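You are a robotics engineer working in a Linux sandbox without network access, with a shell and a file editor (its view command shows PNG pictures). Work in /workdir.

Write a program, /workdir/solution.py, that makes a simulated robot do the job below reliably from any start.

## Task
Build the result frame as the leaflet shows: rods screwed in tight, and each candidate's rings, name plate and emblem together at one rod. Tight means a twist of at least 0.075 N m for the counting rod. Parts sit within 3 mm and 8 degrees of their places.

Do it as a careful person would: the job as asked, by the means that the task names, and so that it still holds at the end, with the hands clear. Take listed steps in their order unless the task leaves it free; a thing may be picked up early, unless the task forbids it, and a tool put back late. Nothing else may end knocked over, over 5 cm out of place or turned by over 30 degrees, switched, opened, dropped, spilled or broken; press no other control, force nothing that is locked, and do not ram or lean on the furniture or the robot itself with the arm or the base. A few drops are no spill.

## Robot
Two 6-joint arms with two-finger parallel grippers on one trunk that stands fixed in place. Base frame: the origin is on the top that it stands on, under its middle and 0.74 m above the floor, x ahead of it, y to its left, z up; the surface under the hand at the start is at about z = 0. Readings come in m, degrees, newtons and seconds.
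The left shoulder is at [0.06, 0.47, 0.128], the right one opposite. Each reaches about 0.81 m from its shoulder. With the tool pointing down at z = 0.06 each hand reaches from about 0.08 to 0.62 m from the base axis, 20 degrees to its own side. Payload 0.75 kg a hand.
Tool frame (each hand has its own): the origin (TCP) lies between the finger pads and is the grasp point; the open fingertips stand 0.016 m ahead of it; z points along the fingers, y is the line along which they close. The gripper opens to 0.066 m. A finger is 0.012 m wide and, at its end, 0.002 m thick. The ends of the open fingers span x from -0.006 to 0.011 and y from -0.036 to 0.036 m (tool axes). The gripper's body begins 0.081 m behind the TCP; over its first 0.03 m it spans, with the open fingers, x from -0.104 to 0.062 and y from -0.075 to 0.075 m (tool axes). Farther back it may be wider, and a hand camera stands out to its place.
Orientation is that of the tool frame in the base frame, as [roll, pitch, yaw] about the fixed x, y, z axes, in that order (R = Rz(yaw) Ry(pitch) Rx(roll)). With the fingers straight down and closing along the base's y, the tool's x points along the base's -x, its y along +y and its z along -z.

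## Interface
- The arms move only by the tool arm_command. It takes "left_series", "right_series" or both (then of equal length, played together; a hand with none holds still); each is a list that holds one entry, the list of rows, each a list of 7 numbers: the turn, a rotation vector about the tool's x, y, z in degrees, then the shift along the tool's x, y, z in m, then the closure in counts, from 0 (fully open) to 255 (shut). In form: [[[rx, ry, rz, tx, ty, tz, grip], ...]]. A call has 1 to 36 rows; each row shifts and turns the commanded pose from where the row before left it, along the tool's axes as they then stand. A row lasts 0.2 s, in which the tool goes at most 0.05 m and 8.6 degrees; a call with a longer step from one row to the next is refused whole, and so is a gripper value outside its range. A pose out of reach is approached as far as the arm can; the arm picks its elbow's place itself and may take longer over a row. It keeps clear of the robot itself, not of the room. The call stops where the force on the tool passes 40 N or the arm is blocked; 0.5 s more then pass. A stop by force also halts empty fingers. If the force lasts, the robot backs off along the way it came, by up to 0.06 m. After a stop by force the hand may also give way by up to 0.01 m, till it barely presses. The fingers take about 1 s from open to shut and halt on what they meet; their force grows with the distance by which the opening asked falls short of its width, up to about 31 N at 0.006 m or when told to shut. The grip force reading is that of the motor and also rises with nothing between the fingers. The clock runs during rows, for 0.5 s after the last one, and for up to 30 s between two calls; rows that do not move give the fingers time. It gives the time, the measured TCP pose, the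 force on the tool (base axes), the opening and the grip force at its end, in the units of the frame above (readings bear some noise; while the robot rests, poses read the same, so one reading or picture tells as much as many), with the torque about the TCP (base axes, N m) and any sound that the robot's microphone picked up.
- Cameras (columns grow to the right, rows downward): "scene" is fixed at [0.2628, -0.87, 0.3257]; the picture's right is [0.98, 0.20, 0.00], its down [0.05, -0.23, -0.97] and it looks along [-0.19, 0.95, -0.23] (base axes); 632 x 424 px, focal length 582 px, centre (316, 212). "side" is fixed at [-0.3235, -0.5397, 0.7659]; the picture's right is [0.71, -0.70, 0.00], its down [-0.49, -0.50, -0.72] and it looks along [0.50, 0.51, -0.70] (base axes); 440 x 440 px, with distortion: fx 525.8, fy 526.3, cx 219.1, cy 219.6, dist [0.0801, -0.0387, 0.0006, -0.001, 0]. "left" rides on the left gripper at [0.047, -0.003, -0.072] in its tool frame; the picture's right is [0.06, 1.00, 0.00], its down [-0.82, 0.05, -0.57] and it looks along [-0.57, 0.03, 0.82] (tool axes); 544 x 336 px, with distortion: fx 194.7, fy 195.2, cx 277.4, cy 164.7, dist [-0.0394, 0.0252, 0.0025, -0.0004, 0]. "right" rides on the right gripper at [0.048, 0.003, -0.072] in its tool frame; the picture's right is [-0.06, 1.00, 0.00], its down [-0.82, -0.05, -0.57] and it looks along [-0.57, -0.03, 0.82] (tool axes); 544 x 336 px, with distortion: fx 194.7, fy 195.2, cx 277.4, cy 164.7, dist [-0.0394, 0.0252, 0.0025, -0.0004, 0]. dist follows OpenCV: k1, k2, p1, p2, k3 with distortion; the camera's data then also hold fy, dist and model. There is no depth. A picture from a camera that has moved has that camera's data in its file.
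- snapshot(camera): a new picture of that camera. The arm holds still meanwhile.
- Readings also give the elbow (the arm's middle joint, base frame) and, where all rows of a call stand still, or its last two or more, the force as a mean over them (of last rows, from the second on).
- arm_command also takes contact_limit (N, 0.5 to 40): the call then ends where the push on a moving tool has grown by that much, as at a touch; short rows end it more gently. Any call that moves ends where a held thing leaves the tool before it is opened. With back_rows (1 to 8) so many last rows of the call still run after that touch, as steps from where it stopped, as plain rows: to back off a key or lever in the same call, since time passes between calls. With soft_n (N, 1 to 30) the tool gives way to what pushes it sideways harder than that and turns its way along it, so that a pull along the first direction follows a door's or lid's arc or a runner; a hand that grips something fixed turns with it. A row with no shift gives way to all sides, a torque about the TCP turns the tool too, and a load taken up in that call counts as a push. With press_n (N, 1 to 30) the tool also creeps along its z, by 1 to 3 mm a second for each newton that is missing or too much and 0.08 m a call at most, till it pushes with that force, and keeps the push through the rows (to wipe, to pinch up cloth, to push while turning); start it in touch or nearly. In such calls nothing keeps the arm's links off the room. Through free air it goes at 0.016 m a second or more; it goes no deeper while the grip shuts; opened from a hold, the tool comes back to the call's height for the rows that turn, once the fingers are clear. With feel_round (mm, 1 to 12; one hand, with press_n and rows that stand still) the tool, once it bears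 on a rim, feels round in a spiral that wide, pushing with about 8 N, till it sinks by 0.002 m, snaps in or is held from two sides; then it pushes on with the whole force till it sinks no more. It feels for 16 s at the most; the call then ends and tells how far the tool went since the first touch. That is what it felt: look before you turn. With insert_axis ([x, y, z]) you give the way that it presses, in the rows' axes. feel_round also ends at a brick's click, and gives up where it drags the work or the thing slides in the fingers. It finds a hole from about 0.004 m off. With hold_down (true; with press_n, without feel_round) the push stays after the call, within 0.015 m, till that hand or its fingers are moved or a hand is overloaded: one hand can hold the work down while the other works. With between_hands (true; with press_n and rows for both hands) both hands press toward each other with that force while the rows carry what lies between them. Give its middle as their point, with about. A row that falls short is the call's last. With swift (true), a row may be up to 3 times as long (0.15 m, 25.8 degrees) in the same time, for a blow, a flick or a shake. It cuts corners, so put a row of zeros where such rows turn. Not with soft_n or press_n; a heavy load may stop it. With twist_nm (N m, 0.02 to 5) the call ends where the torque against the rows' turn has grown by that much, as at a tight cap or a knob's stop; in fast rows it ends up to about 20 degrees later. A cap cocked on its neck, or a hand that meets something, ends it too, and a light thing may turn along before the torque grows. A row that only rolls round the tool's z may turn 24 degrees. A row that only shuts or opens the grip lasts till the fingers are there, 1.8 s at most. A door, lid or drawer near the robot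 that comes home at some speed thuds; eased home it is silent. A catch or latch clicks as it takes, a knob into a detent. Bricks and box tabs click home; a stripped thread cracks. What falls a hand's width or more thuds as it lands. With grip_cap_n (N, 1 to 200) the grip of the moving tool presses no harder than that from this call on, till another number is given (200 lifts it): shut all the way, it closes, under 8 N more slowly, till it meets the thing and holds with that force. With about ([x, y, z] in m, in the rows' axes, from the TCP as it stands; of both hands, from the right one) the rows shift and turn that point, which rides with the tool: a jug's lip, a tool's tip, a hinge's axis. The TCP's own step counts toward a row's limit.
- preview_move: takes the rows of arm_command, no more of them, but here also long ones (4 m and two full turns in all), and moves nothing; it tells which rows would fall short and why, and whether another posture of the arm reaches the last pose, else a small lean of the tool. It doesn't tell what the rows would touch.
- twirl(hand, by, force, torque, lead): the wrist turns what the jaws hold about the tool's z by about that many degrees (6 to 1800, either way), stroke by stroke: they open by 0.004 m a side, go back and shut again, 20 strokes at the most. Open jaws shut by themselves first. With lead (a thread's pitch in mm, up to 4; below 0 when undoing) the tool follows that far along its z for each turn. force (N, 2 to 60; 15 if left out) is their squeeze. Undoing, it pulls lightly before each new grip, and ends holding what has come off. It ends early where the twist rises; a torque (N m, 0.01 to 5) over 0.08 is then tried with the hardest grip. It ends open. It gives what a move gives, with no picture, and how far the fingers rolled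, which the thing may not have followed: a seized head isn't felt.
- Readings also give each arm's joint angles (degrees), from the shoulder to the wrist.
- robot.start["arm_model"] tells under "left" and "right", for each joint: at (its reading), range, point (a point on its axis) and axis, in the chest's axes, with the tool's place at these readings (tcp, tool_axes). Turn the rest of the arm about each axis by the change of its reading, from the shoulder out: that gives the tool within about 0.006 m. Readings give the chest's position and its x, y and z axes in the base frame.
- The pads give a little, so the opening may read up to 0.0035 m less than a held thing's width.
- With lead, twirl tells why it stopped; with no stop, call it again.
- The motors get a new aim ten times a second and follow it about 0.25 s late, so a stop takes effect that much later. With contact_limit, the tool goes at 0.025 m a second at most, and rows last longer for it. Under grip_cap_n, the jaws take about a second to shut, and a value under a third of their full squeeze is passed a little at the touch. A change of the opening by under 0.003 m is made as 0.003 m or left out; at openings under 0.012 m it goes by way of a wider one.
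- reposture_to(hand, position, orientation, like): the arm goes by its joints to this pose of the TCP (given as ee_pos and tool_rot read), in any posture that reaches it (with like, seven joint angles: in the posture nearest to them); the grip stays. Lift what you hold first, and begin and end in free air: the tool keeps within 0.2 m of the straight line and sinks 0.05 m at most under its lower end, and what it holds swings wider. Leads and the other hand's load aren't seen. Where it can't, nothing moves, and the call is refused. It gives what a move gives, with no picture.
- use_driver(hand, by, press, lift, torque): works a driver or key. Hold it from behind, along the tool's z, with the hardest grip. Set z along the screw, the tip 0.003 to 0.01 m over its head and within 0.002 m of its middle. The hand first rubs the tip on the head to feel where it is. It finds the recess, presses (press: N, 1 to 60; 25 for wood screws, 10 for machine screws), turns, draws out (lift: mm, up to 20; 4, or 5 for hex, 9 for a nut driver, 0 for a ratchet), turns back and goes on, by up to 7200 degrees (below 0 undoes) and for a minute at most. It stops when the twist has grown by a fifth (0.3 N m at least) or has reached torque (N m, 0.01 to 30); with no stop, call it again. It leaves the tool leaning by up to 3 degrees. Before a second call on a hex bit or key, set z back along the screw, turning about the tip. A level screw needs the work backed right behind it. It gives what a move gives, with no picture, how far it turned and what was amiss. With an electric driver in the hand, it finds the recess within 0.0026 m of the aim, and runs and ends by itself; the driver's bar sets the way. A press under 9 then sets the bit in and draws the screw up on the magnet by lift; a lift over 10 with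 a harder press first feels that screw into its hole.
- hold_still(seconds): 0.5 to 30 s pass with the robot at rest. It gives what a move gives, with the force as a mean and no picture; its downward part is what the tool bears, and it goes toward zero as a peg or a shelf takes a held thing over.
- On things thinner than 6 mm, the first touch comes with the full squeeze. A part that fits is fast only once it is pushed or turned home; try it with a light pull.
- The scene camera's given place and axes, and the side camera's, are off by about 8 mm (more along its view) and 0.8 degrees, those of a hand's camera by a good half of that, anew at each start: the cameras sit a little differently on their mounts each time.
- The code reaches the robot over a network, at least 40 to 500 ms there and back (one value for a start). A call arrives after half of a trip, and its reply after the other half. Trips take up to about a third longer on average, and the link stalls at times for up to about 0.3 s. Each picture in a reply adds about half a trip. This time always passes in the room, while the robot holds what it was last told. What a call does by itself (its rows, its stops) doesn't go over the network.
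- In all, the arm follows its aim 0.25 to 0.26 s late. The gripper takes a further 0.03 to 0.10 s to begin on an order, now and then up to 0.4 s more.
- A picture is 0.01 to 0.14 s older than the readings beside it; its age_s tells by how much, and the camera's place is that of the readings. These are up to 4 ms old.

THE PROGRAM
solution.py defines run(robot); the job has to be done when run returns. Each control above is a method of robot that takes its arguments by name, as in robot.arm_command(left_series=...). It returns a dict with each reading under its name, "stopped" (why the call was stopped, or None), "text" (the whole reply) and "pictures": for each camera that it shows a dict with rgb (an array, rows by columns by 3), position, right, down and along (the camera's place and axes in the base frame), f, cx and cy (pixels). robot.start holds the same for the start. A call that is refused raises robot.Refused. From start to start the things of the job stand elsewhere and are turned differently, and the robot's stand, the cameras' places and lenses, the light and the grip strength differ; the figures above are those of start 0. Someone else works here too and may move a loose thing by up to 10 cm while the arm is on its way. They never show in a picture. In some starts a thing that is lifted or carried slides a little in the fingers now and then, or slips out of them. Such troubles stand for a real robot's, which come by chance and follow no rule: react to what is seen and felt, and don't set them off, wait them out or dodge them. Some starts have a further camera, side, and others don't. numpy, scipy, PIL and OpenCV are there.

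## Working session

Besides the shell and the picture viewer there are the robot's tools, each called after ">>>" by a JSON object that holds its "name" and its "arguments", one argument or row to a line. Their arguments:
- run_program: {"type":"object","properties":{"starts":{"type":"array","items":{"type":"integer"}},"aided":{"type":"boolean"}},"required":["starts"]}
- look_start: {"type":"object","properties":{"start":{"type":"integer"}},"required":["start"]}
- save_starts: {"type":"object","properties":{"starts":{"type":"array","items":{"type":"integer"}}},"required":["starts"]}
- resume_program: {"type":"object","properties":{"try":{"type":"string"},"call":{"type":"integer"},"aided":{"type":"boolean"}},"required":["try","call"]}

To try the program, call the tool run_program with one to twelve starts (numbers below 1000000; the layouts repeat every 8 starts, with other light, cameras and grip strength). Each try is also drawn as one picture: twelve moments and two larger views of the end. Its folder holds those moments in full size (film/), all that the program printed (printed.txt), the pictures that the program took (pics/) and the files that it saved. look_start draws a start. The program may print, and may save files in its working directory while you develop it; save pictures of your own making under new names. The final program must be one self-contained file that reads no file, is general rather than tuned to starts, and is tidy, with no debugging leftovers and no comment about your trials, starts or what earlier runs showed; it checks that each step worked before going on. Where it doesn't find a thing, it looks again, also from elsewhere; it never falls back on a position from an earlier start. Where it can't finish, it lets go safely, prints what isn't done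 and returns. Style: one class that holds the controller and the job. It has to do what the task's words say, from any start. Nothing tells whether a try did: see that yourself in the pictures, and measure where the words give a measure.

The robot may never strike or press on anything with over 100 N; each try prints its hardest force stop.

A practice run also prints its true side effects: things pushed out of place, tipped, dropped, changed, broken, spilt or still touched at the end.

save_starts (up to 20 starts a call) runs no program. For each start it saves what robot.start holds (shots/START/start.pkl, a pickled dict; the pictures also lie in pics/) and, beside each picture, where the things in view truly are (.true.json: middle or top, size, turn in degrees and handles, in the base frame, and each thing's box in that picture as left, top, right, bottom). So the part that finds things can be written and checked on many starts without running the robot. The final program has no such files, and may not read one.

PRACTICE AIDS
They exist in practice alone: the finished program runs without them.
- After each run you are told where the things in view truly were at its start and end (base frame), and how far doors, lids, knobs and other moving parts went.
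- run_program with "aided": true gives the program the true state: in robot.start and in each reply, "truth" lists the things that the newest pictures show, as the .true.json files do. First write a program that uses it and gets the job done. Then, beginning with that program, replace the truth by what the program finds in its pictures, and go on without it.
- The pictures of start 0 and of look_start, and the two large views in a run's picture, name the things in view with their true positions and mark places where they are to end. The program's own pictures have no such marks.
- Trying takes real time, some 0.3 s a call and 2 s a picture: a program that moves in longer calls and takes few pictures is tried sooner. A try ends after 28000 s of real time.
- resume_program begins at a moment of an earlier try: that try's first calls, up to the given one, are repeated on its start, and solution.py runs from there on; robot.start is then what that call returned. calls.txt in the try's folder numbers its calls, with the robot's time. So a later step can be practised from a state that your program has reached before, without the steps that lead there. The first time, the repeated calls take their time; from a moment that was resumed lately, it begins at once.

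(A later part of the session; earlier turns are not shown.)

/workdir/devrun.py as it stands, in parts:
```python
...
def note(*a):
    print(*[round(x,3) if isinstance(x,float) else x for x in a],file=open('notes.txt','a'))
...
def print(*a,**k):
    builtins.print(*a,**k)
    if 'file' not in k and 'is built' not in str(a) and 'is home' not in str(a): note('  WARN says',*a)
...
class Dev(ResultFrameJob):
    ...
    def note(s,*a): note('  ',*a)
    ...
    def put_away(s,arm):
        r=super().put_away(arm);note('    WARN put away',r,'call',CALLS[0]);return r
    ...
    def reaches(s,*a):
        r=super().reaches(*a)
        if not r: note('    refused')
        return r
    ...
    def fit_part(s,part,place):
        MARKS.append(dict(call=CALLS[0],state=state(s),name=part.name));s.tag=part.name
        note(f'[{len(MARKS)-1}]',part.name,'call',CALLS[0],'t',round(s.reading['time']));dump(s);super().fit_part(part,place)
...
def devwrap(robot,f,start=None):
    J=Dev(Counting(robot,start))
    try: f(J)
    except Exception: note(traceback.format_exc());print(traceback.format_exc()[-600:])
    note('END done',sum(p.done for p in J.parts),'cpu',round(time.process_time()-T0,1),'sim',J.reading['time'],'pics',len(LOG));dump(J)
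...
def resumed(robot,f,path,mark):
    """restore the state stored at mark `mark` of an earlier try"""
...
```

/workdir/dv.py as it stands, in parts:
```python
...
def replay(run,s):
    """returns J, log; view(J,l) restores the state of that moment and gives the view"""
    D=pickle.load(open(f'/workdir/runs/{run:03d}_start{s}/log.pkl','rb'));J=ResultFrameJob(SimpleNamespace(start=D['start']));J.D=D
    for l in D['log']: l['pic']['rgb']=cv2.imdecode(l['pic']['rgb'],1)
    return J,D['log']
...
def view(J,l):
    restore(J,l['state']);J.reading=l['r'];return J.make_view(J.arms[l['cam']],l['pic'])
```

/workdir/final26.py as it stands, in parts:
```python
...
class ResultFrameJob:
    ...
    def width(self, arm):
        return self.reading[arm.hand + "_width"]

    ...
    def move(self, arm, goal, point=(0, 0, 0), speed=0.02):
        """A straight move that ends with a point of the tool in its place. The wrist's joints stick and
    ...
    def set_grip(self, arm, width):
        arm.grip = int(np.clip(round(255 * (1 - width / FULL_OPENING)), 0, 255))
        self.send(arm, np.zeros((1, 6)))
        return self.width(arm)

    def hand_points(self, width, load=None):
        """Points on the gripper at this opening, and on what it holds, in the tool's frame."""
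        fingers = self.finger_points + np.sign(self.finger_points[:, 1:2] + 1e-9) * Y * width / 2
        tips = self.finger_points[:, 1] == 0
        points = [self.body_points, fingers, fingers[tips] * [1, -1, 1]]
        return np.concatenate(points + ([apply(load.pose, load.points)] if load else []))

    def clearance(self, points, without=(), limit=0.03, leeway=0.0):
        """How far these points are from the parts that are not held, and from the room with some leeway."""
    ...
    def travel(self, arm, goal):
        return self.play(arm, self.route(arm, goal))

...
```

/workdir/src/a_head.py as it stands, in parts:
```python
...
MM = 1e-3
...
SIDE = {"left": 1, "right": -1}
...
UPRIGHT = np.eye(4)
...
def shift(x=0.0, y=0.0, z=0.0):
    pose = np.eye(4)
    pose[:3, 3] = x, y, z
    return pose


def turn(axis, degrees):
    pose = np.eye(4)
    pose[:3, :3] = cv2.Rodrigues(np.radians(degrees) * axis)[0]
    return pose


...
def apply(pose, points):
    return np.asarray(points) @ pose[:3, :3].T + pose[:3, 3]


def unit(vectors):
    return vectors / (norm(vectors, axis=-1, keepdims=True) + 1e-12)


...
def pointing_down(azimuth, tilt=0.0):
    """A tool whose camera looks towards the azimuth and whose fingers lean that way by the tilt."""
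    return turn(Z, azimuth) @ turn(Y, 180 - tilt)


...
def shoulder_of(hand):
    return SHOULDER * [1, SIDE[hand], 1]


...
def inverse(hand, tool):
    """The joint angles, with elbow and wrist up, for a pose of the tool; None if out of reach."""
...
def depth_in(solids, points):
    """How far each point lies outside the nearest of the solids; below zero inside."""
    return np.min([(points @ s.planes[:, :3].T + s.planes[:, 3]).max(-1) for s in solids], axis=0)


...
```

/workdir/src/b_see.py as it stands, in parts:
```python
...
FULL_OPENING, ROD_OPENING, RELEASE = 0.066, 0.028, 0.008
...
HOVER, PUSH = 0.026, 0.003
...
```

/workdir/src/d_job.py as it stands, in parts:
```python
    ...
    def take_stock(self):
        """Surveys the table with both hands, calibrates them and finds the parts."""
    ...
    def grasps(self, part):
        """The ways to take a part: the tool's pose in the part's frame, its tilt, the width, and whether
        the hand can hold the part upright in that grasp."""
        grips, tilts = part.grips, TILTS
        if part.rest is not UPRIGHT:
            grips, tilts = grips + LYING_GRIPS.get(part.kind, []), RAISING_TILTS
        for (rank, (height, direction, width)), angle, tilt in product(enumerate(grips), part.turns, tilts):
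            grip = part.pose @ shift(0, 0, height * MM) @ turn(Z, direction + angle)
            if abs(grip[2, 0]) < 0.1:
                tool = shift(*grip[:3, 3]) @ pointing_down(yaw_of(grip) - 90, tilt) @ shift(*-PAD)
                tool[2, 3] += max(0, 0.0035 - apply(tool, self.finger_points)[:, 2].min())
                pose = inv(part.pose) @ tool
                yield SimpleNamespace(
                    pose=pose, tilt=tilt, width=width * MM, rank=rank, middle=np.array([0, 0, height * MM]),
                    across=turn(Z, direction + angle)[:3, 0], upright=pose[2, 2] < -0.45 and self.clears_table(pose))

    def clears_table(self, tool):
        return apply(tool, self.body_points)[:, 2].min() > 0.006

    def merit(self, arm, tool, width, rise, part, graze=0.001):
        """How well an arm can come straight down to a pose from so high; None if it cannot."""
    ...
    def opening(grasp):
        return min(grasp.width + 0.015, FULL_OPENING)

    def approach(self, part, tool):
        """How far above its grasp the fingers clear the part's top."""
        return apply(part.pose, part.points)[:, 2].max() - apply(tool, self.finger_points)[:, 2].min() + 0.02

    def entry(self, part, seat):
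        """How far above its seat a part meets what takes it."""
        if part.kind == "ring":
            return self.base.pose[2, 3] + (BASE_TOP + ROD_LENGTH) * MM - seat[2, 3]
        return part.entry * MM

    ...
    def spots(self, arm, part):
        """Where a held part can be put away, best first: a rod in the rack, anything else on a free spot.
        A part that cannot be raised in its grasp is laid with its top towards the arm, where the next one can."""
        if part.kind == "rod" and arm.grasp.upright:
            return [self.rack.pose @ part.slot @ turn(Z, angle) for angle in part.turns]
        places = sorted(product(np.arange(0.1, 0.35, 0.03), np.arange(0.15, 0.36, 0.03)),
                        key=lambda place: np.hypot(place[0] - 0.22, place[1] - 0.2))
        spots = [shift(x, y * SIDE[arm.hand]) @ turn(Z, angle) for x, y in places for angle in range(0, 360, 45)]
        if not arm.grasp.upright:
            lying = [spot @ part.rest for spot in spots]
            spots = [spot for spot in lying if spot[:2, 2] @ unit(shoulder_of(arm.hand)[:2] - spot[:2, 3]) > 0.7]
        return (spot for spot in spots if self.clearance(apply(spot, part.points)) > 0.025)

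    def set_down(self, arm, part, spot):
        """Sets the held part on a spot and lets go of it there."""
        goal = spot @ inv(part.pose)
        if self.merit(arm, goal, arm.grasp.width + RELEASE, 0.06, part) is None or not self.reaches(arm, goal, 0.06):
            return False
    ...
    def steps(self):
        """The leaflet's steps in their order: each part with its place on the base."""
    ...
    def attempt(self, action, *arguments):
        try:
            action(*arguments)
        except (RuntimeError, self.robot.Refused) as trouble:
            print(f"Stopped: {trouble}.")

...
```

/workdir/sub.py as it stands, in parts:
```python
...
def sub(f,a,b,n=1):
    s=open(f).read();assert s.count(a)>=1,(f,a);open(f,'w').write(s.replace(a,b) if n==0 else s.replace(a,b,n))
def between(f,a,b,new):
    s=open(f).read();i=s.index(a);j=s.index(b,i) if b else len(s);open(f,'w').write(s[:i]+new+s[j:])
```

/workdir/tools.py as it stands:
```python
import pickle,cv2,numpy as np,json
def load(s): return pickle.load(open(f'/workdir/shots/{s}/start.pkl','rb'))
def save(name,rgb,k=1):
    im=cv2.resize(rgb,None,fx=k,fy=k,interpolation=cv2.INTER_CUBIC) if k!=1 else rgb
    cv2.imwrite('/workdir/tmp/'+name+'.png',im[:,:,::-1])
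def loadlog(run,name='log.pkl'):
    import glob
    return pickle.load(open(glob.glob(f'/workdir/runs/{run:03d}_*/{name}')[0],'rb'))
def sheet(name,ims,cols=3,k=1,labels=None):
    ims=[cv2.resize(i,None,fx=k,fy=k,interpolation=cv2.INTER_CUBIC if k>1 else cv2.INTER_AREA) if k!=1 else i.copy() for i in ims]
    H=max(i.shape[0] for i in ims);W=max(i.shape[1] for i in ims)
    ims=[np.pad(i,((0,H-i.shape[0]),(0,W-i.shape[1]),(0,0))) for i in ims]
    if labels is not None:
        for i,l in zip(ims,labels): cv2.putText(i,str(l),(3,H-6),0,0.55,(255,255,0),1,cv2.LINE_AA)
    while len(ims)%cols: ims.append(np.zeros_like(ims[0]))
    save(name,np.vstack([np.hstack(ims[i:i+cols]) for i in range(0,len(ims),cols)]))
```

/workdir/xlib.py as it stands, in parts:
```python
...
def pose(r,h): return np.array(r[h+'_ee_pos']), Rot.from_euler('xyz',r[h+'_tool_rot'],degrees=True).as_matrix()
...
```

```bash
cd /workdir && ls runs | tail -8; for r in 028_start30 029_start35; do echo == $r; grep -n -A14 -E "^\[.*(star|tree|book)" runs/$r/notes.txt | cut -c1-190 | head -70; done
```

```text
026_start64
026_start65
027_start30
027_start31
027_start32
027_start33
028_start30
029_start35
== 028_start30
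77:[4] yellow star call 1296 t 1679
78-  plan right  tilt 30 w 9 az 81 89 score 14.7 at [ 193.7 -182.2    0. ] call 1299
79-    #31 star  0.80 [ 0.8 -0.   0.  -0.   0.  -0.2]
80-    w 0.008
81-    WARN inject topple 0.06
82-  WARN says The yellow star has slipped out of the fingers.
83-    WARN put away None call 1315
84-    SEARCH yellow star True 2 pics (array([ 112.8, -225.7,    0. ]), 0)
85-  plan left  tilt 40 w 9 az -76 -91 score 14.1 at [ 112.8 -225.7    0. ] call 1322
86-    #34 star  0.90 [-0.6  0.2 -0.   0.   0.   0.1]
87-    w 0.008
88-    #36 held 0.83 [ 1.  -0.4  1.5 -0.2 -0.1  0.1]  
89-    #36 base  0.68 [-0.  -0.5 -0.   0.   0.  -0.3]
90-    press  n 10 end [ 0.5  0.8 -7. ]
91-    lowered  [-0.2 -0.1  1.1] 7.6
--
95:[5] green tree call 1357 t 1771
96-  plan right  tilt 10 w 9 az 84 89 score 16.3 at [  41.9 -256.5   -0. ] call 1360
97-    #39 tree  0.90 [ 0.6  0.8  0.  -0.  -0.  -0.5]
98-    w 0.007
99-    WARN inject topple 0.06
100-  WARN says The green tree has slipped out of the fingers.
101-    WARN put away None call 1376
102-    SEARCH green tree True 2 pics (array([  56.7, -219.7,    0. ]), 0)
103-  plan right  tilt 10 w 9 az -180 89 score 16.5 at [  56.7 -219.7    0. ] call 1383
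104-    #42 tree  0.94 [ 0.1 -0.6  0.   0.  -0.  -0.2]
105-    w 0.007
106-    #44 held 0.84 [ 0.2 -0.1 -0.4  0.2  1.5  0. ]  
107-    #44 base  0.78 [-0.   1.1  0.  -0.   0.  -0.1]
108-    press MISS n 10 end [ 0.1 -0.3 -1.8]
109-    press MISS n 10 end [ 0.6  0.4 -2.2]
--
115:[6] blue book call 1431 t 1870
116-  plan right  tilt -15 w 9 az 52 -92 score 14.2 at [ 126.3 -327.5    0. ] call 1433
117-    #47 book  0.95 [-0.2  0.6  0.  -0.  -0.  -0.1]
118-    w 0.007
119-    WARN inject topple 0.06
120-  WARN says The blue book has slipped out of the fingers.
121-    WARN put away None call 1449
122-    SEARCH blue book True 2 pics (array([ 300.9, -389.6,   15.3]), 79)
123-  plan right  tilt -40 w 43 az -69 178 score 9.0 at [ 300.9 -389.6   15.3] call 1455
124-    #50 book  0.95 [ 0.1  0.5  0.  -0.  -0.   0.4]
125-    w 0.042
126-    #52 held 0.69 [-0.6 -0.2 -0.4  0.2 -0.1  0. ]  
127-    #52 base  0.85 [-0.   1.2  0.4  0.  -0.   0.1]
128-    press  n 9 end [-0.7  0.  -7.7]
129-    lowered  [-0.2  0.2 -0.4] 42.0
== 029_start35
66:[4] yellow star call 1319 t 1859
67-  plan right  tilt 30 w 9 az 77 96 score 14.2 at [ 109.2 -203.7    0. ] call 1322
68-    #46 star  0.83 [-0.2  1.5  0.  -0.   0.   0. ]
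69-    w 0.008
70-    WARN inject topple 0.06
71-  WARN says The yellow star has slipped out of the fingers.
72-    WARN put away None call 1338
73-    SEARCH yellow star True 2 pics (array([ 165.4, -203.4,   14.8]), 81)
74-  plan right RELAY tilt 0 w 46 az -166 False score -196.7 at [ 165.4 -203.4   14.8] call 1344
75-    #49 star  0.79 [-0.7 -0.1  0.  -0.  -0.   0.1]
76-    w 0.044
77-    #50 held 0.56 [ 0.3 -0.5  0.2 -0.7 -0.1 -0.1]  
78-    lowered  [ 0.3 -0.5  0.5] 44.2
79-    WARN put away None call 1366
80-  plan right RELAY tilt 0 w 46 az 45 False score -194.0 at [ 208.3 -161.8   14.8] call 1367
--
117:[5] green tree call 1509 t 2113
118-  plan right  tilt 10 w 9 az 60 96 score 17.2 at [ 162.8 -248.8   -0. ] call 1511
119-    #63 tree  0.92 [ 0.5  0.4 -0.   0.  -0.  -1.1]
120-    w 0.007
121-    WARN inject topple 0.06
122-  WARN says The green tree has slipped out of the fingers.
123-    WARN put away None call 1528
124-    SEARCH green tree True 2 pics (array([ 103.4, -208.9,   14.8]), 80)
125-  plan right RELAY tilt 0 w 24 az -137 False score -196.0 at [ 103.4 -208.9   14.8] call 1534
126-    #66 tree  0.84 [-0.6 -0.1  0.   0.  -0.  -0.1]
127-    w 0.023
128-    #67 held 0.67 [ 0.1 -0.1 -0.4  0.  -0.1  0. ]  
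129-    lowered  [ 0.1 -0.3  0.1] 23.2
130-    WARN put away None call 1558
131-  plan right RELAY tilt -20 w 35 az 45 False score -195.3 at [ 181.1 -248.9   14.8] call 1559
--
168:[6] blue book call 1704 t 2364
169-  plan right  tilt 0 w 9 az 79 96 score 16.5 at [ 169.7 -356.6   -0. ] call 1706
170-    #80 book  0.87 [ 0.1  1.1  0.  -0.  -0.  -0.5]
171-    w 0.007
172-    WARN inject topple 0.056
173-  WARN says The blue book has slipped out of the fingers.
174-    WARN put away None call 1722
175-    SEARCH blue book True 2 pics (array([  62.9, -216.7,    0. ]), 0)
176-  plan right  tilt 0 w 9 az 170 96 score 17.7 at [  62.9 -216.7    0. ] call 1728
177-    #83 book  0.94 [-0.7  0.5  0.   0.  -0.  -0.2]
178-    w 0.007
179-    #85 held 0.79 [ 0.1 -0.   0.4 -0.  -0.1  0. ]  
180-    #85 base  0.86 [ 0.2 -0.2  0.  -0.  -0.   0.1]
181-    press  n 10 end [-0.5 -1.6 -7. ]
182-    lowered  [0.  0.  0.1] 7.1
```

```bash
cd /workdir && cat > ly1.py <<'EOF'
from dv import *
J,L=replay(29,35)
for idx,k in ((51,0),(53,0),(68,1)):
    l=L[idx];view(J,l);p=J.emblems[k]
    print(idx,p.name,p.pose[:3,3]*1e3,p.holder, p.pose[:3,2])
    place=[pl for q,pl in J.steps() if q is p][0];seat=J.base.pose@place
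    for arm in J.arms.values():
        for g in J.grasps(p):
            if g.pose[2,2]>-.3: continue
            tool=p.pose@g.pose
            st=J.merit(arm,tool,J.opening(g),J.approach(p,tool),p)
            q=inverse(arm.hand,tool)
            ar=[J.merit(arm,seat@turn(Z,a)@g.pose,g.width+RELEASE,J.entry(p,seat)+HOVER,p) for a in p.turns]
            if arm.hand=='right': print(' ',arm.hand,g.tilt,round(g.width*1e3),'zz %.2f'%g.pose[2,2],g.upright,J.clears_table(tool),st,None if q is None else q.round(),'clr %.3f'%J.clearance(apply(tool,J.hand_points(J.opening(g))),[p]),ar)
EOF
python ly1.py
```

```text
51 yellow star [ 208.323 -161.803   14.836] None [-0.697 -0.697 -0.165]
  right -40 46 zz -0.51 True True None [ 84.  -5. 156. -99.  24. -49.] clr -0.004 [None, None]
  right 40 46 zz -0.51 False True None [ 83.  -6. 155. -96.  24. 128.] clr -0.004 [None, None]
  right 50 46 zz -0.65 True True None [  89.   -1.  160. -118.   37.  156.] clr -0.003 [None, None]
  right -40 24 zz -0.51 False True -2.7987493390025224 [  78.   -1.  150. -100.   21.  -53.] clr -0.000 [None, None]
  right 40 24 zz -0.51 False True -1.3437224952079312 [ 77.  -1. 149. -99.  20. 125.] clr 0.000 [None, None]
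  right 50 24 zz -0.65 False True None [  81.    2.  154. -124.   33.  155.] clr -0.004 [None, None]
53 yellow star [ 208.323 -161.803   14.836] None [-0.697 -0.697 -0.165]
  right -40 46 zz -0.51 True True None [ 84.  -5. 156. -99.  24. -49.] clr -0.004 [None, None]
  right 40 46 zz -0.51 False True None [ 83.  -6. 155. -96.  24. 128.] clr -0.004 [None, None]
  right 50 46 zz -0.65 True True None [  89.   -1.  160. -118.   37.  156.] clr -0.003 [None, None]
  right -40 24 zz -0.51 False True -2.7987493390025224 [  78.   -1.  150. -100.   21.  -53.] clr -0.000 [None, None]
  right 40 24 zz -0.51 False True -1.3437224952079312 [ 77.  -1. 149. -99.  20. 125.] clr 0.000 [None, None]
  right 50 24 zz -0.65 False True None [  81.    2.  154. -124.   33.  155.] clr -0.004 [None, None]
68 green tree [ 181.107 -248.942   14.806] None [-0.697 -0.697 -0.165]
  right -40 35 zz -0.51 True True None [ 94. -23. 172. -86.  29. -53.] clr -0.038 [None, None]
  right 40 35 zz -0.51 False True None [ 93. -24. 171. -84.  29. 123.] clr -0.024 [None, None]
  right 50 35 zz -0.65 True True None [ 107.  -14.  176. -102.   44.  156.] clr -0.048 [None, None]
  right -40 24 zz -0.51 False True None [ 82. -17. 167. -99.  23. -51.] clr -0.018 [None, None]
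  right 40 24 zz -0.51 False True None [ 81. -18. 167. -98.  22. 127.] clr -0.004 [None, None]
  right 50 24 zz -0.65 False True None [  89.  -10.  172. -120.   38.  159.] clr -0.027 [None, None]
```

```bash
cd /workdir && cat sub.py && cat > ed6.py <<'EOF'
from sub import *
sub(D,'''            grip = part.pose @ shift(0, 0, height * MM) @ turn(Z, direction + angle)
''','''            grip = part.rest @ shift(0, 0, height * MM) @ turn(Z, direction + angle)
''')
sub(D,'''                pose = inv(part.pose) @ tool
''','''                pose = inv(part.rest) @ tool
''')
sub(D,'''        A part that cannot be raised in its grasp is laid with its top towards the arm, where the next one can."""''',
'''        A lying part that cannot be raised in its grasp is laid where the next grasp can raise it."""''')
sub(D,'''        if not arm.grasp.upright:
            lying = [spot @ part.rest for spot in spots]
            spots = [spot for spot in lying if spot[:2, 2] @ unit(shoulder_of(arm.hand)[:2] - spot[:2, 3]) > 0.7]
        return (spot for spot in spots if self.clearance(apply(spot, part.points)) > 0.025)
''','''        if not arm.grasp.upright:
            spots = (spot @ part.rest for spot in spots if self.can_raise(arm, part, spot @ part.rest))
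        return (spot for spot in spots if self.clearance(apply(spot, part.points)) > 0.025)

    def can_raise(self, arm, part, pose):
        """Whether the arm has plenty of room to take a part that lies so, in a grasp that sets it upright."""
        return any((self.merit(arm, pose @ grasp.pose, self.opening(grasp), 0.05, part) or 0) > 5
                   for grasp in self.grasps(part) if grasp.upright)
''')
EOF
python ed6.py; cat > ly2.py <<'EOF'
from dv import *
J,L=replay(29,35)
for idx,k in ((50,0),(67,1)):
    l=L[idx];view(J,l);p=J.emblems[k];arm=p.holder
    arm.grasp=SimpleNamespace(upright=False,width=.04)
    t=time.time();n=0
    for s in J.spots(arm,p):
        g=s@inv(p.pose);m=J.merit(arm,g,.05,.06,p)
        print(p.name,s[:2,3],s[:2,2],m,round(time.time()-t,1));n+=1
        if n>12:break
EOF
python ly2.py
```

```text
A,B,C,D=['/workdir/src/'+x for x in('a_head.py','b_see.py','c_move.py','d_job.py')]
def sub(f,a,b,n=1):
    s=open(f).read();assert s.count(a)>=1,(f,a);open(f,'w').write(s.replace(a,b) if n==0 else s.replace(a,b,n))
def between(f,a,b,new):
    s=open(f).read();i=s.index(a);j=s.index(b,i) if b else len(s);open(f,'w').write(s[:i]+new+s[j:])
yellow star [ 0.216 -0.18 ] [-0.986  0.   ] 7.313790282856581 0.6
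yellow star [ 0.186 -0.18 ] [-0.986  0.   ] 7.123240749638194 1.9
yellow star [ 0.156 -0.18 ] [-0.986  0.   ] 9.973138575364588 3.3
yellow star [ 0.148 -0.162] [-0.697 -0.697] 9.975142618321668 3.3
yellow star [ 0.31  -0.176] [0.    0.986] 9.974039543431669 4.0
yellow star [ 0.118 -0.228] [-0.697  0.697] 9.97426829183501 4.7
yellow star [ 0.126 -0.21 ] [-0.986  0.   ] 9.973158080509153 4.7
yellow star [ 0.118 -0.192] [-0.697 -0.697] 9.974900088271426 4.7
yellow star [ 0.126 -0.18 ] [-0.986  0.   ] 9.973173339537238 4.9
yellow star [ 0.118 -0.162] [-0.697 -0.697] 9.974847178615544 4.9
yellow star [ 0.34  -0.176] [0.    0.986] 9.973717672608418 5.2
yellow star [ 0.126 -0.15 ] [-0.986  0.   ] 9.973190683357009 5.3
yellow star [ 0.34  -0.244] [-0.    -0.986] 5.9515520167169464 5.8
green tree [ 0.181 -0.291] [-0.697  0.697] 7.284851180512777 3.4
green tree [ 0.19 -0.27] [-0.986  0.   ] 9.978667172760868 3.4
green tree [ 0.151 -0.261] [-0.697  0.697] 9.979159072634678 3.7
green tree [ 0.109 -0.291] [0.697 0.697] 3.8116264888732645 4.5
green tree [ 0.151 -0.291] [-0.697  0.697] 9.477841184204854 4.5
green tree [ 0.16 -0.27] [-0.986  0.   ] 9.97168378270664 4.5
green tree [ 0.121 -0.231] [-0.697  0.697] 9.979250291696946 5.0
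green tree [ 0.13 -0.21] [-0.986  0.   ] 9.979403687242598 5.0
green tree [ 0.121 -0.189] [-0.697 -0.697] 9.97870183880918 5.0
green tree [ 0.079 -0.189] [ 0.697 -0.697] 9.976625815222528 5.0
green tree [ 0.121 -0.159] [-0.697 -0.697] 3.804412966080791 5.2
green tree [ 0.079 -0.261] [0.697 0.697] 9.848175186065477 5.4
green tree [ 0.121 -0.261] [-0.697  0.697] 9.979285030999996 5.4
```

```bash
cd /workdir && cat > ed7.py <<'EOF'
from sub import *
between(D,'''        spots = [shift(x, y * SIDE[arm.hand]) @ turn(Z, angle) for x, y in places''','''    def set_down(''','''        spots = (shift(x, y * SIDE[arm.hand]) @ turn(Z, angle) @ (UPRIGHT if arm.grasp.upright else part.rest)
                 for (x, y), angle in product(places, range(0, 360, 45)))
        return (spot for spot in spots if self.clearance(apply(spot, part.points)) > 0.025
                and (arm.grasp.upright or self.can_raise(arm, part, spot)))

    def can_raise(self, arm, part, pose):
        """Whether the arm has plenty of room to take a part that lies so, in a grasp that sets it upright."""
        return any((self.merit(arm, pose @ grasp.pose, self.opening(grasp), 0.05, part) or 0) > 5
                   and self.reaches(arm, pose @ grasp.pose, 0.05) for grasp in self.grasps(part) if grasp.upright)

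''')
EOF
python ed7.py; cat > x11.py <<EOF
$(cat inj.py)
TOPPLE=('star','tree','book')
def run(robot):
    resumed(robot,each,'024_start35',13);raise KeyError('dev')
EOF
cat mk.sh final.sh; ./mk.sh x11.py; grep -n "^\[" runs/029_start35/notes.txt; grep -n "^\[" runs/024_start35/notes.txt
```

```text
#!/bin/sh
cd /workdir && cat src/[a-d]_*.py devrun.py $1 > solution.py && python -c "import ast;ast.parse(open('solution.py').read())"
#!/bin/sh
# builds the final solution.py (no dev harness)
cd /workdir && { cat src/[a-d]_*.py; printf '\n\ndef run(robot):\n    ResultFrameJob(robot).build()\n'; } > solution.py && python -c "import ast;ast.parse(open('solution.py').read())"
1:[0] yellow plate call 1074 t 1403
20:[1] green plate call 1133 t 1507
31:[2] blue plate call 1201 t 1697
55:[3] bar call 1284 t 1816
66:[4] yellow star call 1319 t 1859
117:[5] green tree call 1509 t 2113
168:[6] blue book call 1704 t 2364
2:[0] rod call 38 t 72
13:[1] rod call 247 t 342
30:[2] rod call 474 t 617
40:[3] yellow ring call 679 t 856
50:[4] yellow ring call 719 t 911
67:[5] yellow ring call 775 t 982
77:[6] yellow ring call 808 t 1024
87:[7] yellow ring call 842 t 1066
97:[8] green ring call 874 t 1109
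107:[9] green ring call 910 t 1167
126:[10] green ring call 967 t 1253
136:[11] blue ring call 1001 t 1295
146:[12] blue ring call 1037 t 1351
156:[13] yellow plate call 1073 t 1401
```

```bash
cd /workdir && sed -n '1,3p;1317,1323p' runs/029_start35/calls.txt | cut -c1-150; cat > x11.py <<EOF
$(cat inj.py)
TOPPLE=('star','tree','book')
def run(robot):
    resumed(robot,each,'029_start35',4);raise KeyError('dev')
EOF
./mk.sh x11.py
```

```text
1 4.0 s arm_command
2 8.3 s arm_command
3 8.5 s snapshot
1317 1857.7 s arm_command
1318 1858.9 s arm_command
1319 1859.1 s snapshot
1320 1863.7 s arm_command
1321 1863.9 s preview_move
1322 1864.1 s preview_move
1323 1865.6 s arm_command
```

>>> {"name": "resume_program", "arguments": {
  "try": "029_start35",
  "call": 1319
}}

```text
start 35: the program crashed; ended at 2190 s after 192 calls; force stops 0; side effects: rf tree plate is still touched; picture: runs/030_start35/film.png
truly, at the start (base frame, m): frame base middle [0.151, 0.031, 0.019], turned -83.0 degrees; vote ring middle [0.273, 0.214, 0.008], turned -107.0 degrees; vote ring middle [0.303, 0.297, 0.008], turned -77.0 degrees; vote ring middle [0.319, 0.367, 0.008], turned -86.0 degrees; vote ring middle [0.259, 0.473, 0.008], turned -100.0 degrees; vote ring middle [0.176, 0.217, 0.008], turned -80.0 degrees; name plate middle [0.04, -0.189, 0.015], turned -126.0 degrees; star emblem middle [0.106, -0.205, 0.032], turned -103.0 degrees; vote ring middle [0.225, 0.295, 0.008], turned -118.0 degrees; vote ring middle [0.03, 0.092, 0.008], turned -55.0 degrees; name plate middle [0.051, -0.282, 0.015], turned -53.0 degrees; tree emblem middle [0.16, -0.25, 0.031], turned -121.0 degrees; vote ring middle [-0.005, 0.171, 0.008], turned -87.0 degrees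; vote ring middle [-0.001, 0.28, 0.008], turned -113.0 degrees; name plate middle [-0.011, -0.261, 0.015], turned -86.0 degrees; book emblem middle [0.167, -0.357, 0.028], turned -101.0 degrees
truly, at the end (base frame, m): frame base middle [0.152, 0.035, 0.019], turned -84.0 degrees; vote ring middle [0.164, 0.121, 0.054], turned -135.0 degrees; vote ring middle [0.164, 0.122, 0.07], turned -115.0 degrees; vote ring middle [0.163, 0.122, 0.086], turned -131.0 degrees; vote ring middle [0.164, 0.122, 0.102], turned -172.0 degrees; vote ring middle [0.164, 0.121, 0.038], turned -83.0 degrees; name plate middle [0.11, 0.116, 0.045], turned -84.0 degrees; star emblem middle [0.163, 0.122, 0.175], turned 95.0 degrees; vote ring middle [0.173, 0.037, 0.054], turned -163.0 degrees; vote ring middle [0.173, 0.037, 0.07], turned -155.0 degrees; vote ring middle [0.173, 0.037, 0.038], turned -7.0 degrees; name plate middle [0.045, -0.343, 0.028], turned -79.0 degrees; tree emblem middle [0.168, -0.333, 0.016], turned 180.0 degrees; vote ring middle [0.182, -0.047, 0.038], turned -42.0 degrees; vote ring middle [0.182, -0.047, 0.054], turned -152.0 degrees; name plate middle [0.128, -0.053, 0.045], turned 96.0 degrees
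no hand can take the green plate
The yellow star has slipped out of the fingers.
The green tree has slipped out of the fingers.
no hand can take the green tree
The blue book has slipped out of the fingers.
Traceback (most recent call last):
  File "solution.py", line 1654, in run
    resumed(robot,each,'029_start35',4);raise KeyError('dev')
                                        ^^^^^^^^^^^^^^^^^^^^^
KeyError: 'dev'
```

```bash
cd /workdir && cp final26.py solution.py; cut -c1-170 runs/030_start35/notes.txt
```

```text
[0] green plate call 1320 t 1861
  no plan
  WARN says no hand can take the green plate
[1] yellow star call 1322 t 1866
  plan right  tilt 30 w 9 az 77 96 score 14.2 at [ 109.2 -203.7    0. ] call 1324
    #0 star  0.89 [-0.   1.5  0.  -0.   0.  -0.4]
    w 0.008
    WARN inject topple 0.06
  WARN says The yellow star has slipped out of the fingers.
    WARN put away None call 1340
    SEARCH yellow star True 2 pics (array([ 127.5, -290.2,   14.8]), 81)
  plan right RELAY tilt -40 w 24 az 159 False score -202.2 at [ 127.5 -290.2   14.8] call 1346
    #3 star  0.93 [-1.6  0.8  0.  -0.  -0.   0.2]
    w 0.023
    #4 held 0.68 [ 0.   0.1 -0.  -0.4 -0.1  0.1]  
    lowered  [ 0.9  0.5 -0.7] 23.2
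    WARN put away None call 1372
  plan right RELAY tilt -40 w 46 az 180 False score -97.4 at [ 185.8 -180.1   14.8] call 1373
    #5 star  0.88 [ 0.1  1.1  0.1 -0.   0.  -0.1]
    w 0.044
    #6 held 0.72 [-0.4  0.1  0.1  0.2  0.1 -0. ]  
    lowered  [1.  1.1 0.4] 44.2
    WARN put away None call 1399
  plan right  tilt 30 w 9 az 90 96 score 15.0 at [ 190. -180.    0.] call 1401
    #7 star  0.83 [ 1.9  0.7  0.  -0.   0.  -0.4]
    w 0.008
    #9 held 0.72 [-0.5 -0.   0.4  0.   0.2  0. ]  
    #9 base  0.85 [-1.1 -0.9 -0.1 -0.  -0.  -0.5]
    press  n 7 end [-0.8 -0.3 -6.3]
    lowered  [-0.6  0.1  0.4] 7.6
    #10 held 0.66 [-0.1 -0.   0.1 -0.   0.   0. ]  
    entered 11.5
    #11 seated   1 0.76 [-0.2  0.2  0.1 -0.  -0.  -0.2]
[2] green tree call 1432 t 2044
  plan right  tilt 10 w 9 az 60 95 score 17.2 at [ 162.8 -248.8   -0. ] call 1434
    #12 tree  0.89 [ 0.7  0.8  0.  -0.   0.  -1.7]
    w 0.007
    WARN inject topple 0.06
  WARN says The green tree has slipped out of the fingers.
    WARN put away None call 1451
    SEARCH green tree True 2 pics (array([ 140. , -330.9,   11.9]), 83)
  no plan
  WARN says no hand can take the green tree
[3] blue book call 1457 t 2097
  plan right  tilt 0 w 9 az 79 95 score 13.9 at [ 169.7 -356.6   -0. ] call 1459
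    #15 book  0.85 [-0.4 -1.1  0.   0.   0.  -1.6]
    w 0.007
    WARN inject topple 0.06
  WARN says The blue book has slipped out of the fingers.
    WARN put away None call 1475
    SEARCH blue book True 2 pics (array([  89.3, -239. ,   15.3]), 78)
  plan right  tilt 50 w 43 az -21 5 score 8.7 at [  89.3 -239.    15.3] call 1482
    #18 book  0.96 [-1.5  0.8  0.1 -0.   0.  -0.1]
    w 0.042
    #20 held 0.80 [-0.2 -0.1  0.1 -0.  -0.1 -0. ]  
    #20 base  0.86 [ 0.8  0.8 -0.   0.  -0.   0.8]
    press  n 8 end [-0.7  0.2 -7.7]
    lowered  [0.4 0.4 1. ] 42.0
    #21 held 0.78 [ 0. -0.  0. -0. -0. -0.]  
    entered 10.9
    #22 seated   1 0.95 [-0.2 -0.8 -0.1  0.1 -0.  -0.3]
END done 18 cpu 24.8 sim 2189.4 pics 23
```

View /workdir/runs/030_start35/film.png

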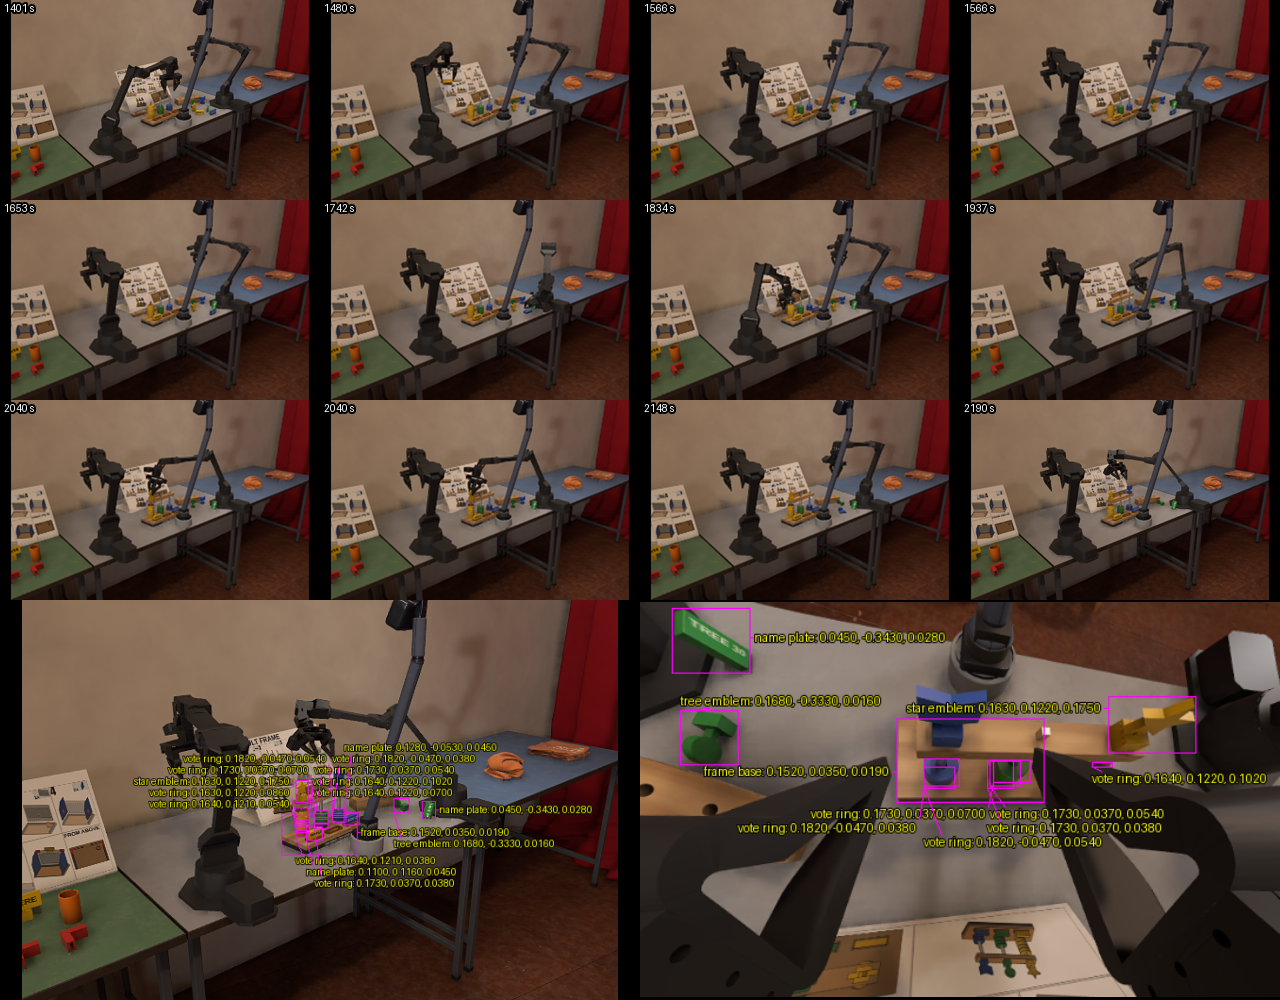

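```bash
cd /workdir && cat > ly1.py <<'EOF'
from dv import *
J,L=replay(30,35)
for idx,k in ((15,1),):
    l=L[idx];view(J,l);p=J.emblems[k]
    print(idx,p.name,p.pose[:3,3]*1e3,p.holder, p.pose[:3,2])
    place=[pl for q,pl in J.steps() if q is p][0];seat=J.base.pose@place
    for arm in J.arms.values():
        for g in J.grasps(p):
            tool=p.pose@g.pose
            st=J.merit(arm,tool,J.opening(g),J.approach(p,tool),p)
            q=inverse(arm.hand,tool)
            pts=apply(tool,J.hand_points(J.opening(g)))
            if arm.hand=='right': print(' ',arm.hand,g.tilt,round(g.width*1e3),'zz %.2f'%g.pose[2,2],g.upright,J.clears_table(tool),st,None if q is None else q.round(),'clr %.3f'%J.clearance(pts,[p]),'room %.3f'%depth_in(J.room,pts).min(), [round(J.clearance(pts+[0,0,z],[p]),3) for z in np.linspace(0,J.approach(p,tool),3)])
EOF
python ly1.py
```

```text
15 green tree [ 139.951 -330.857   11.911] None [ 0.992 -0.03   0.122]
  right 0 24 zz -0.12 False True None [ 56. -21. 154.  -0.  47.  58.] clr -0.004 room 0.003 [np.float64(-0.004), np.float64(0.004), np.float64(0.009)]
  right 20 24 zz 0.22 False True None [ 82. -24. 160. -28.  46. 104.] clr -0.016 room -0.016 [np.float64(-0.016), np.float64(-0.014), np.float64(-0.011)]
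  right -20 24 zz -0.45 False True None [ 40.  -9. 147.  16.  58.  31.] clr -0.004 room 0.025 [np.float64(-0.004), np.float64(-0.0), np.float64(0.01)]
  right 40 24 zz 0.54 False True None [107. -12. 161. -47.  56. 145.] clr -0.023 room -0.023 [np.float64(-0.023), np.float64(-0.022), np.float64(-0.019)]
  right -40 24 zz -0.73 True True None [ 31.   6. 139.  21.  71.  19.] clr -0.005 room 0.032 [np.float64(-0.005), np.float64(-0.003), np.float64(0.01)]
  right 50 24 zz 0.68 False True None [116.  -2. 160. -50.  62. 159.] clr -0.024 room -0.024 [np.float64(-0.024), np.float64(-0.024), np.float64(-0.023)]
  right 0 24 zz -0.12 False True None [  58.  -21.  155.   -0.   47. -121.] clr -0.001 room -0.000 [np.float64(-0.001), np.float64(0.003), np.float64(0.006)]
  right 20 24 zz -0.45 False True None [  41.  -10.  147.   16.   58. -148.] clr -0.004 room 0.022 [np.float64(-0.004), np.float64(0.001), np.float64(0.011)]
  right -20 24 zz 0.22 False True None [ 83. -24. 160. -28.  46. -74.] clr -0.017 room -0.017 [np.float64(-0.017), np.float64(-0.015), np.float64(-0.012)]
  right 40 24 zz -0.73 True True None [  31.    5.  139.   22.   72. -161.] clr -0.005 room 0.031 [np.float64(-0.005), np.float64(-0.003), np.float64(0.009)]
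  right -40 24 zz 0.54 False True None [108. -11. 161. -47.  56. -34.] clr -0.023 room -0.023 [np.float64(-0.023), np.float64(-0.022), np.float64(-0.02)]
  right 50 24 zz -0.84 True True None [  28.   13.  135.   23.   78. -165.] clr -0.020 room 0.033 [np.float64(-0.02), np.float64(-0.003), np.float64(0.01)]
  right 0 9 zz -0.12 False True None [ 49. -18. 151.  -0.  47.  51.] clr -0.004 room 0.022 [np.float64(-0.004), np.float64(-0.003), np.float64(0.001)]
  right 20 9 zz 0.22 False True None [ 71. -23. 158. -29.  43.  94.] clr -0.004 room -0.002 [np.float64(-0.004), np.float64(-0.004), np.float64(0.001)]
  right -20 9 zz -0.45 True True None [ 35.  -6. 143.  14.  60.  28.] clr -0.004 room 0.047 [np.float64(-0.004), np.float64(-0.003), np.float64(0.002)]
  right 40 9 zz 0.54 False True None [ 96. -14. 162. -53.  53. 139.] clr -0.019 room -0.019 [np.float64(-0.019), np.float64(-0.017), np.float64(-0.014)]
  right -40 9 zz -0.73 True True None [ 28.   9. 134.  19.  74.  18.] clr -0.007 room 0.053 [np.float64(-0.007), np.float64(-0.004), np.float64(0.001)]
  right 50 9 zz 0.68 False True None [106.  -4. 162. -58.  59. 156.] clr -0.022 room -0.022 [np.float64(-0.022), np.float64(-0.022), np.float64(-0.019)]
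  right 0 9 zz -0.12 False True None [  50.  -19.  152.   -0.   47. -128.] clr -0.003 room 0.019 [np.float64(-0.003), np.float64(-0.004), np.float64(0.001)]
  right 20 9 zz -0.45 False True None [  36.   -6.  143.   14.   60. -151.] clr -0.004 room 0.042 [np.float64(-0.004), np.float64(-0.004), np.float64(0.004)]
  right -20 9 zz 0.22 False True None [ 73. -23. 159. -29.  43. -84.] clr -0.005 room -0.005 [np.float64(-0.005), np.float64(-0.004), np.float64(0.001)]
  right 40 9 zz -0.73 True True None [  28.    8.  134.   19.   75. -162.] clr -0.005 room 0.052 [np.float64(-0.005), np.float64(-0.004), np.float64(0.002)]
  right -40 9 zz 0.54 False True None [ 98. -13. 162. -53.  53. -39.] clr -0.020 room -0.020 [np.float64(-0.02), np.float64(-0.018), np.float64(-0.015)]
  right 50 9 zz -0.84 True True None [  26.   16.  130.   21.   82. -165.] clr -0.011 room 0.054 [np.float64(-0.011), np.float64(-0.004), np.float64(0.001)]
```

```bash
cd /workdir && cat > x12.py <<'EOF'
_Dev=Dev
class Dev(_Dev):
    used=set()
    def screw(s,*a): pass
    def grasps(s,part):
        G=list(super().grasps(part))
        return [g for g in G if g.tilt==-30] if part.kind=='ring' and id(part) not in s.used else G
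    def pick(s,arm,part,grasp):
        r=super().pick(arm,part,grasp);note('    w',s.width(arm))
        if not(r and id(part) not in s.used): return r
        s.used.add(id(part));rng=np.random.default_rng(CALLS[0]);best=None
        for _ in range(150):
            at=shift(rng.uniform(.1,.33),rng.uniform(.12,.35)*SIDE[arm.hand])@turn(Z,rng.uniform(0,360))
            p=at@turn(Y,5 if part.kind=="rod" else 85)@turn(Z,rng.uniform(0,360))@shift(*-part.points.mean(0))
            if part.kind=='ring': p=at@pointing_down(0,54)@shift(*-part.pose[:3,3])@part.pose
            p[2,3]+=(.06 if part.kind=="rod" else .012)-apply(p,part.points)[:,2].min();g=p@inv(part.pose)
            room=s.clearance(apply(at@shift(.02)@part.lying[0],part.points),limit=.08)
            if (best is None or room>best[0]) and s.merit(arm,g,grasp.width+.015,.06,part) is not None: best=room,g
        if best is None or not s.travel(arm,best[1]): note('    no injection');return r
        note('    WARN inject topple',best[0]);s.set_grip(arm,.066);s.robot.hold_still(seconds=1.);s.move(arm,shift(0,0,.08)@s.tool(arm));s.set_grip(arm,0)
        s.put_away(arm);return False
def each(J):
    J.take_stock()
    for part,place in J.steps()[:5]:
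        try: J.fit_part(part,place)
        except RuntimeError as e:
            print(e)
            for a in J.arms.values(): J.attempt(J.clear_hand,a)
def run(robot):
    devwrap(robot,each);raise KeyError('dev')
EOF
./mk.sh x12.py
```

```text
(no output)
```

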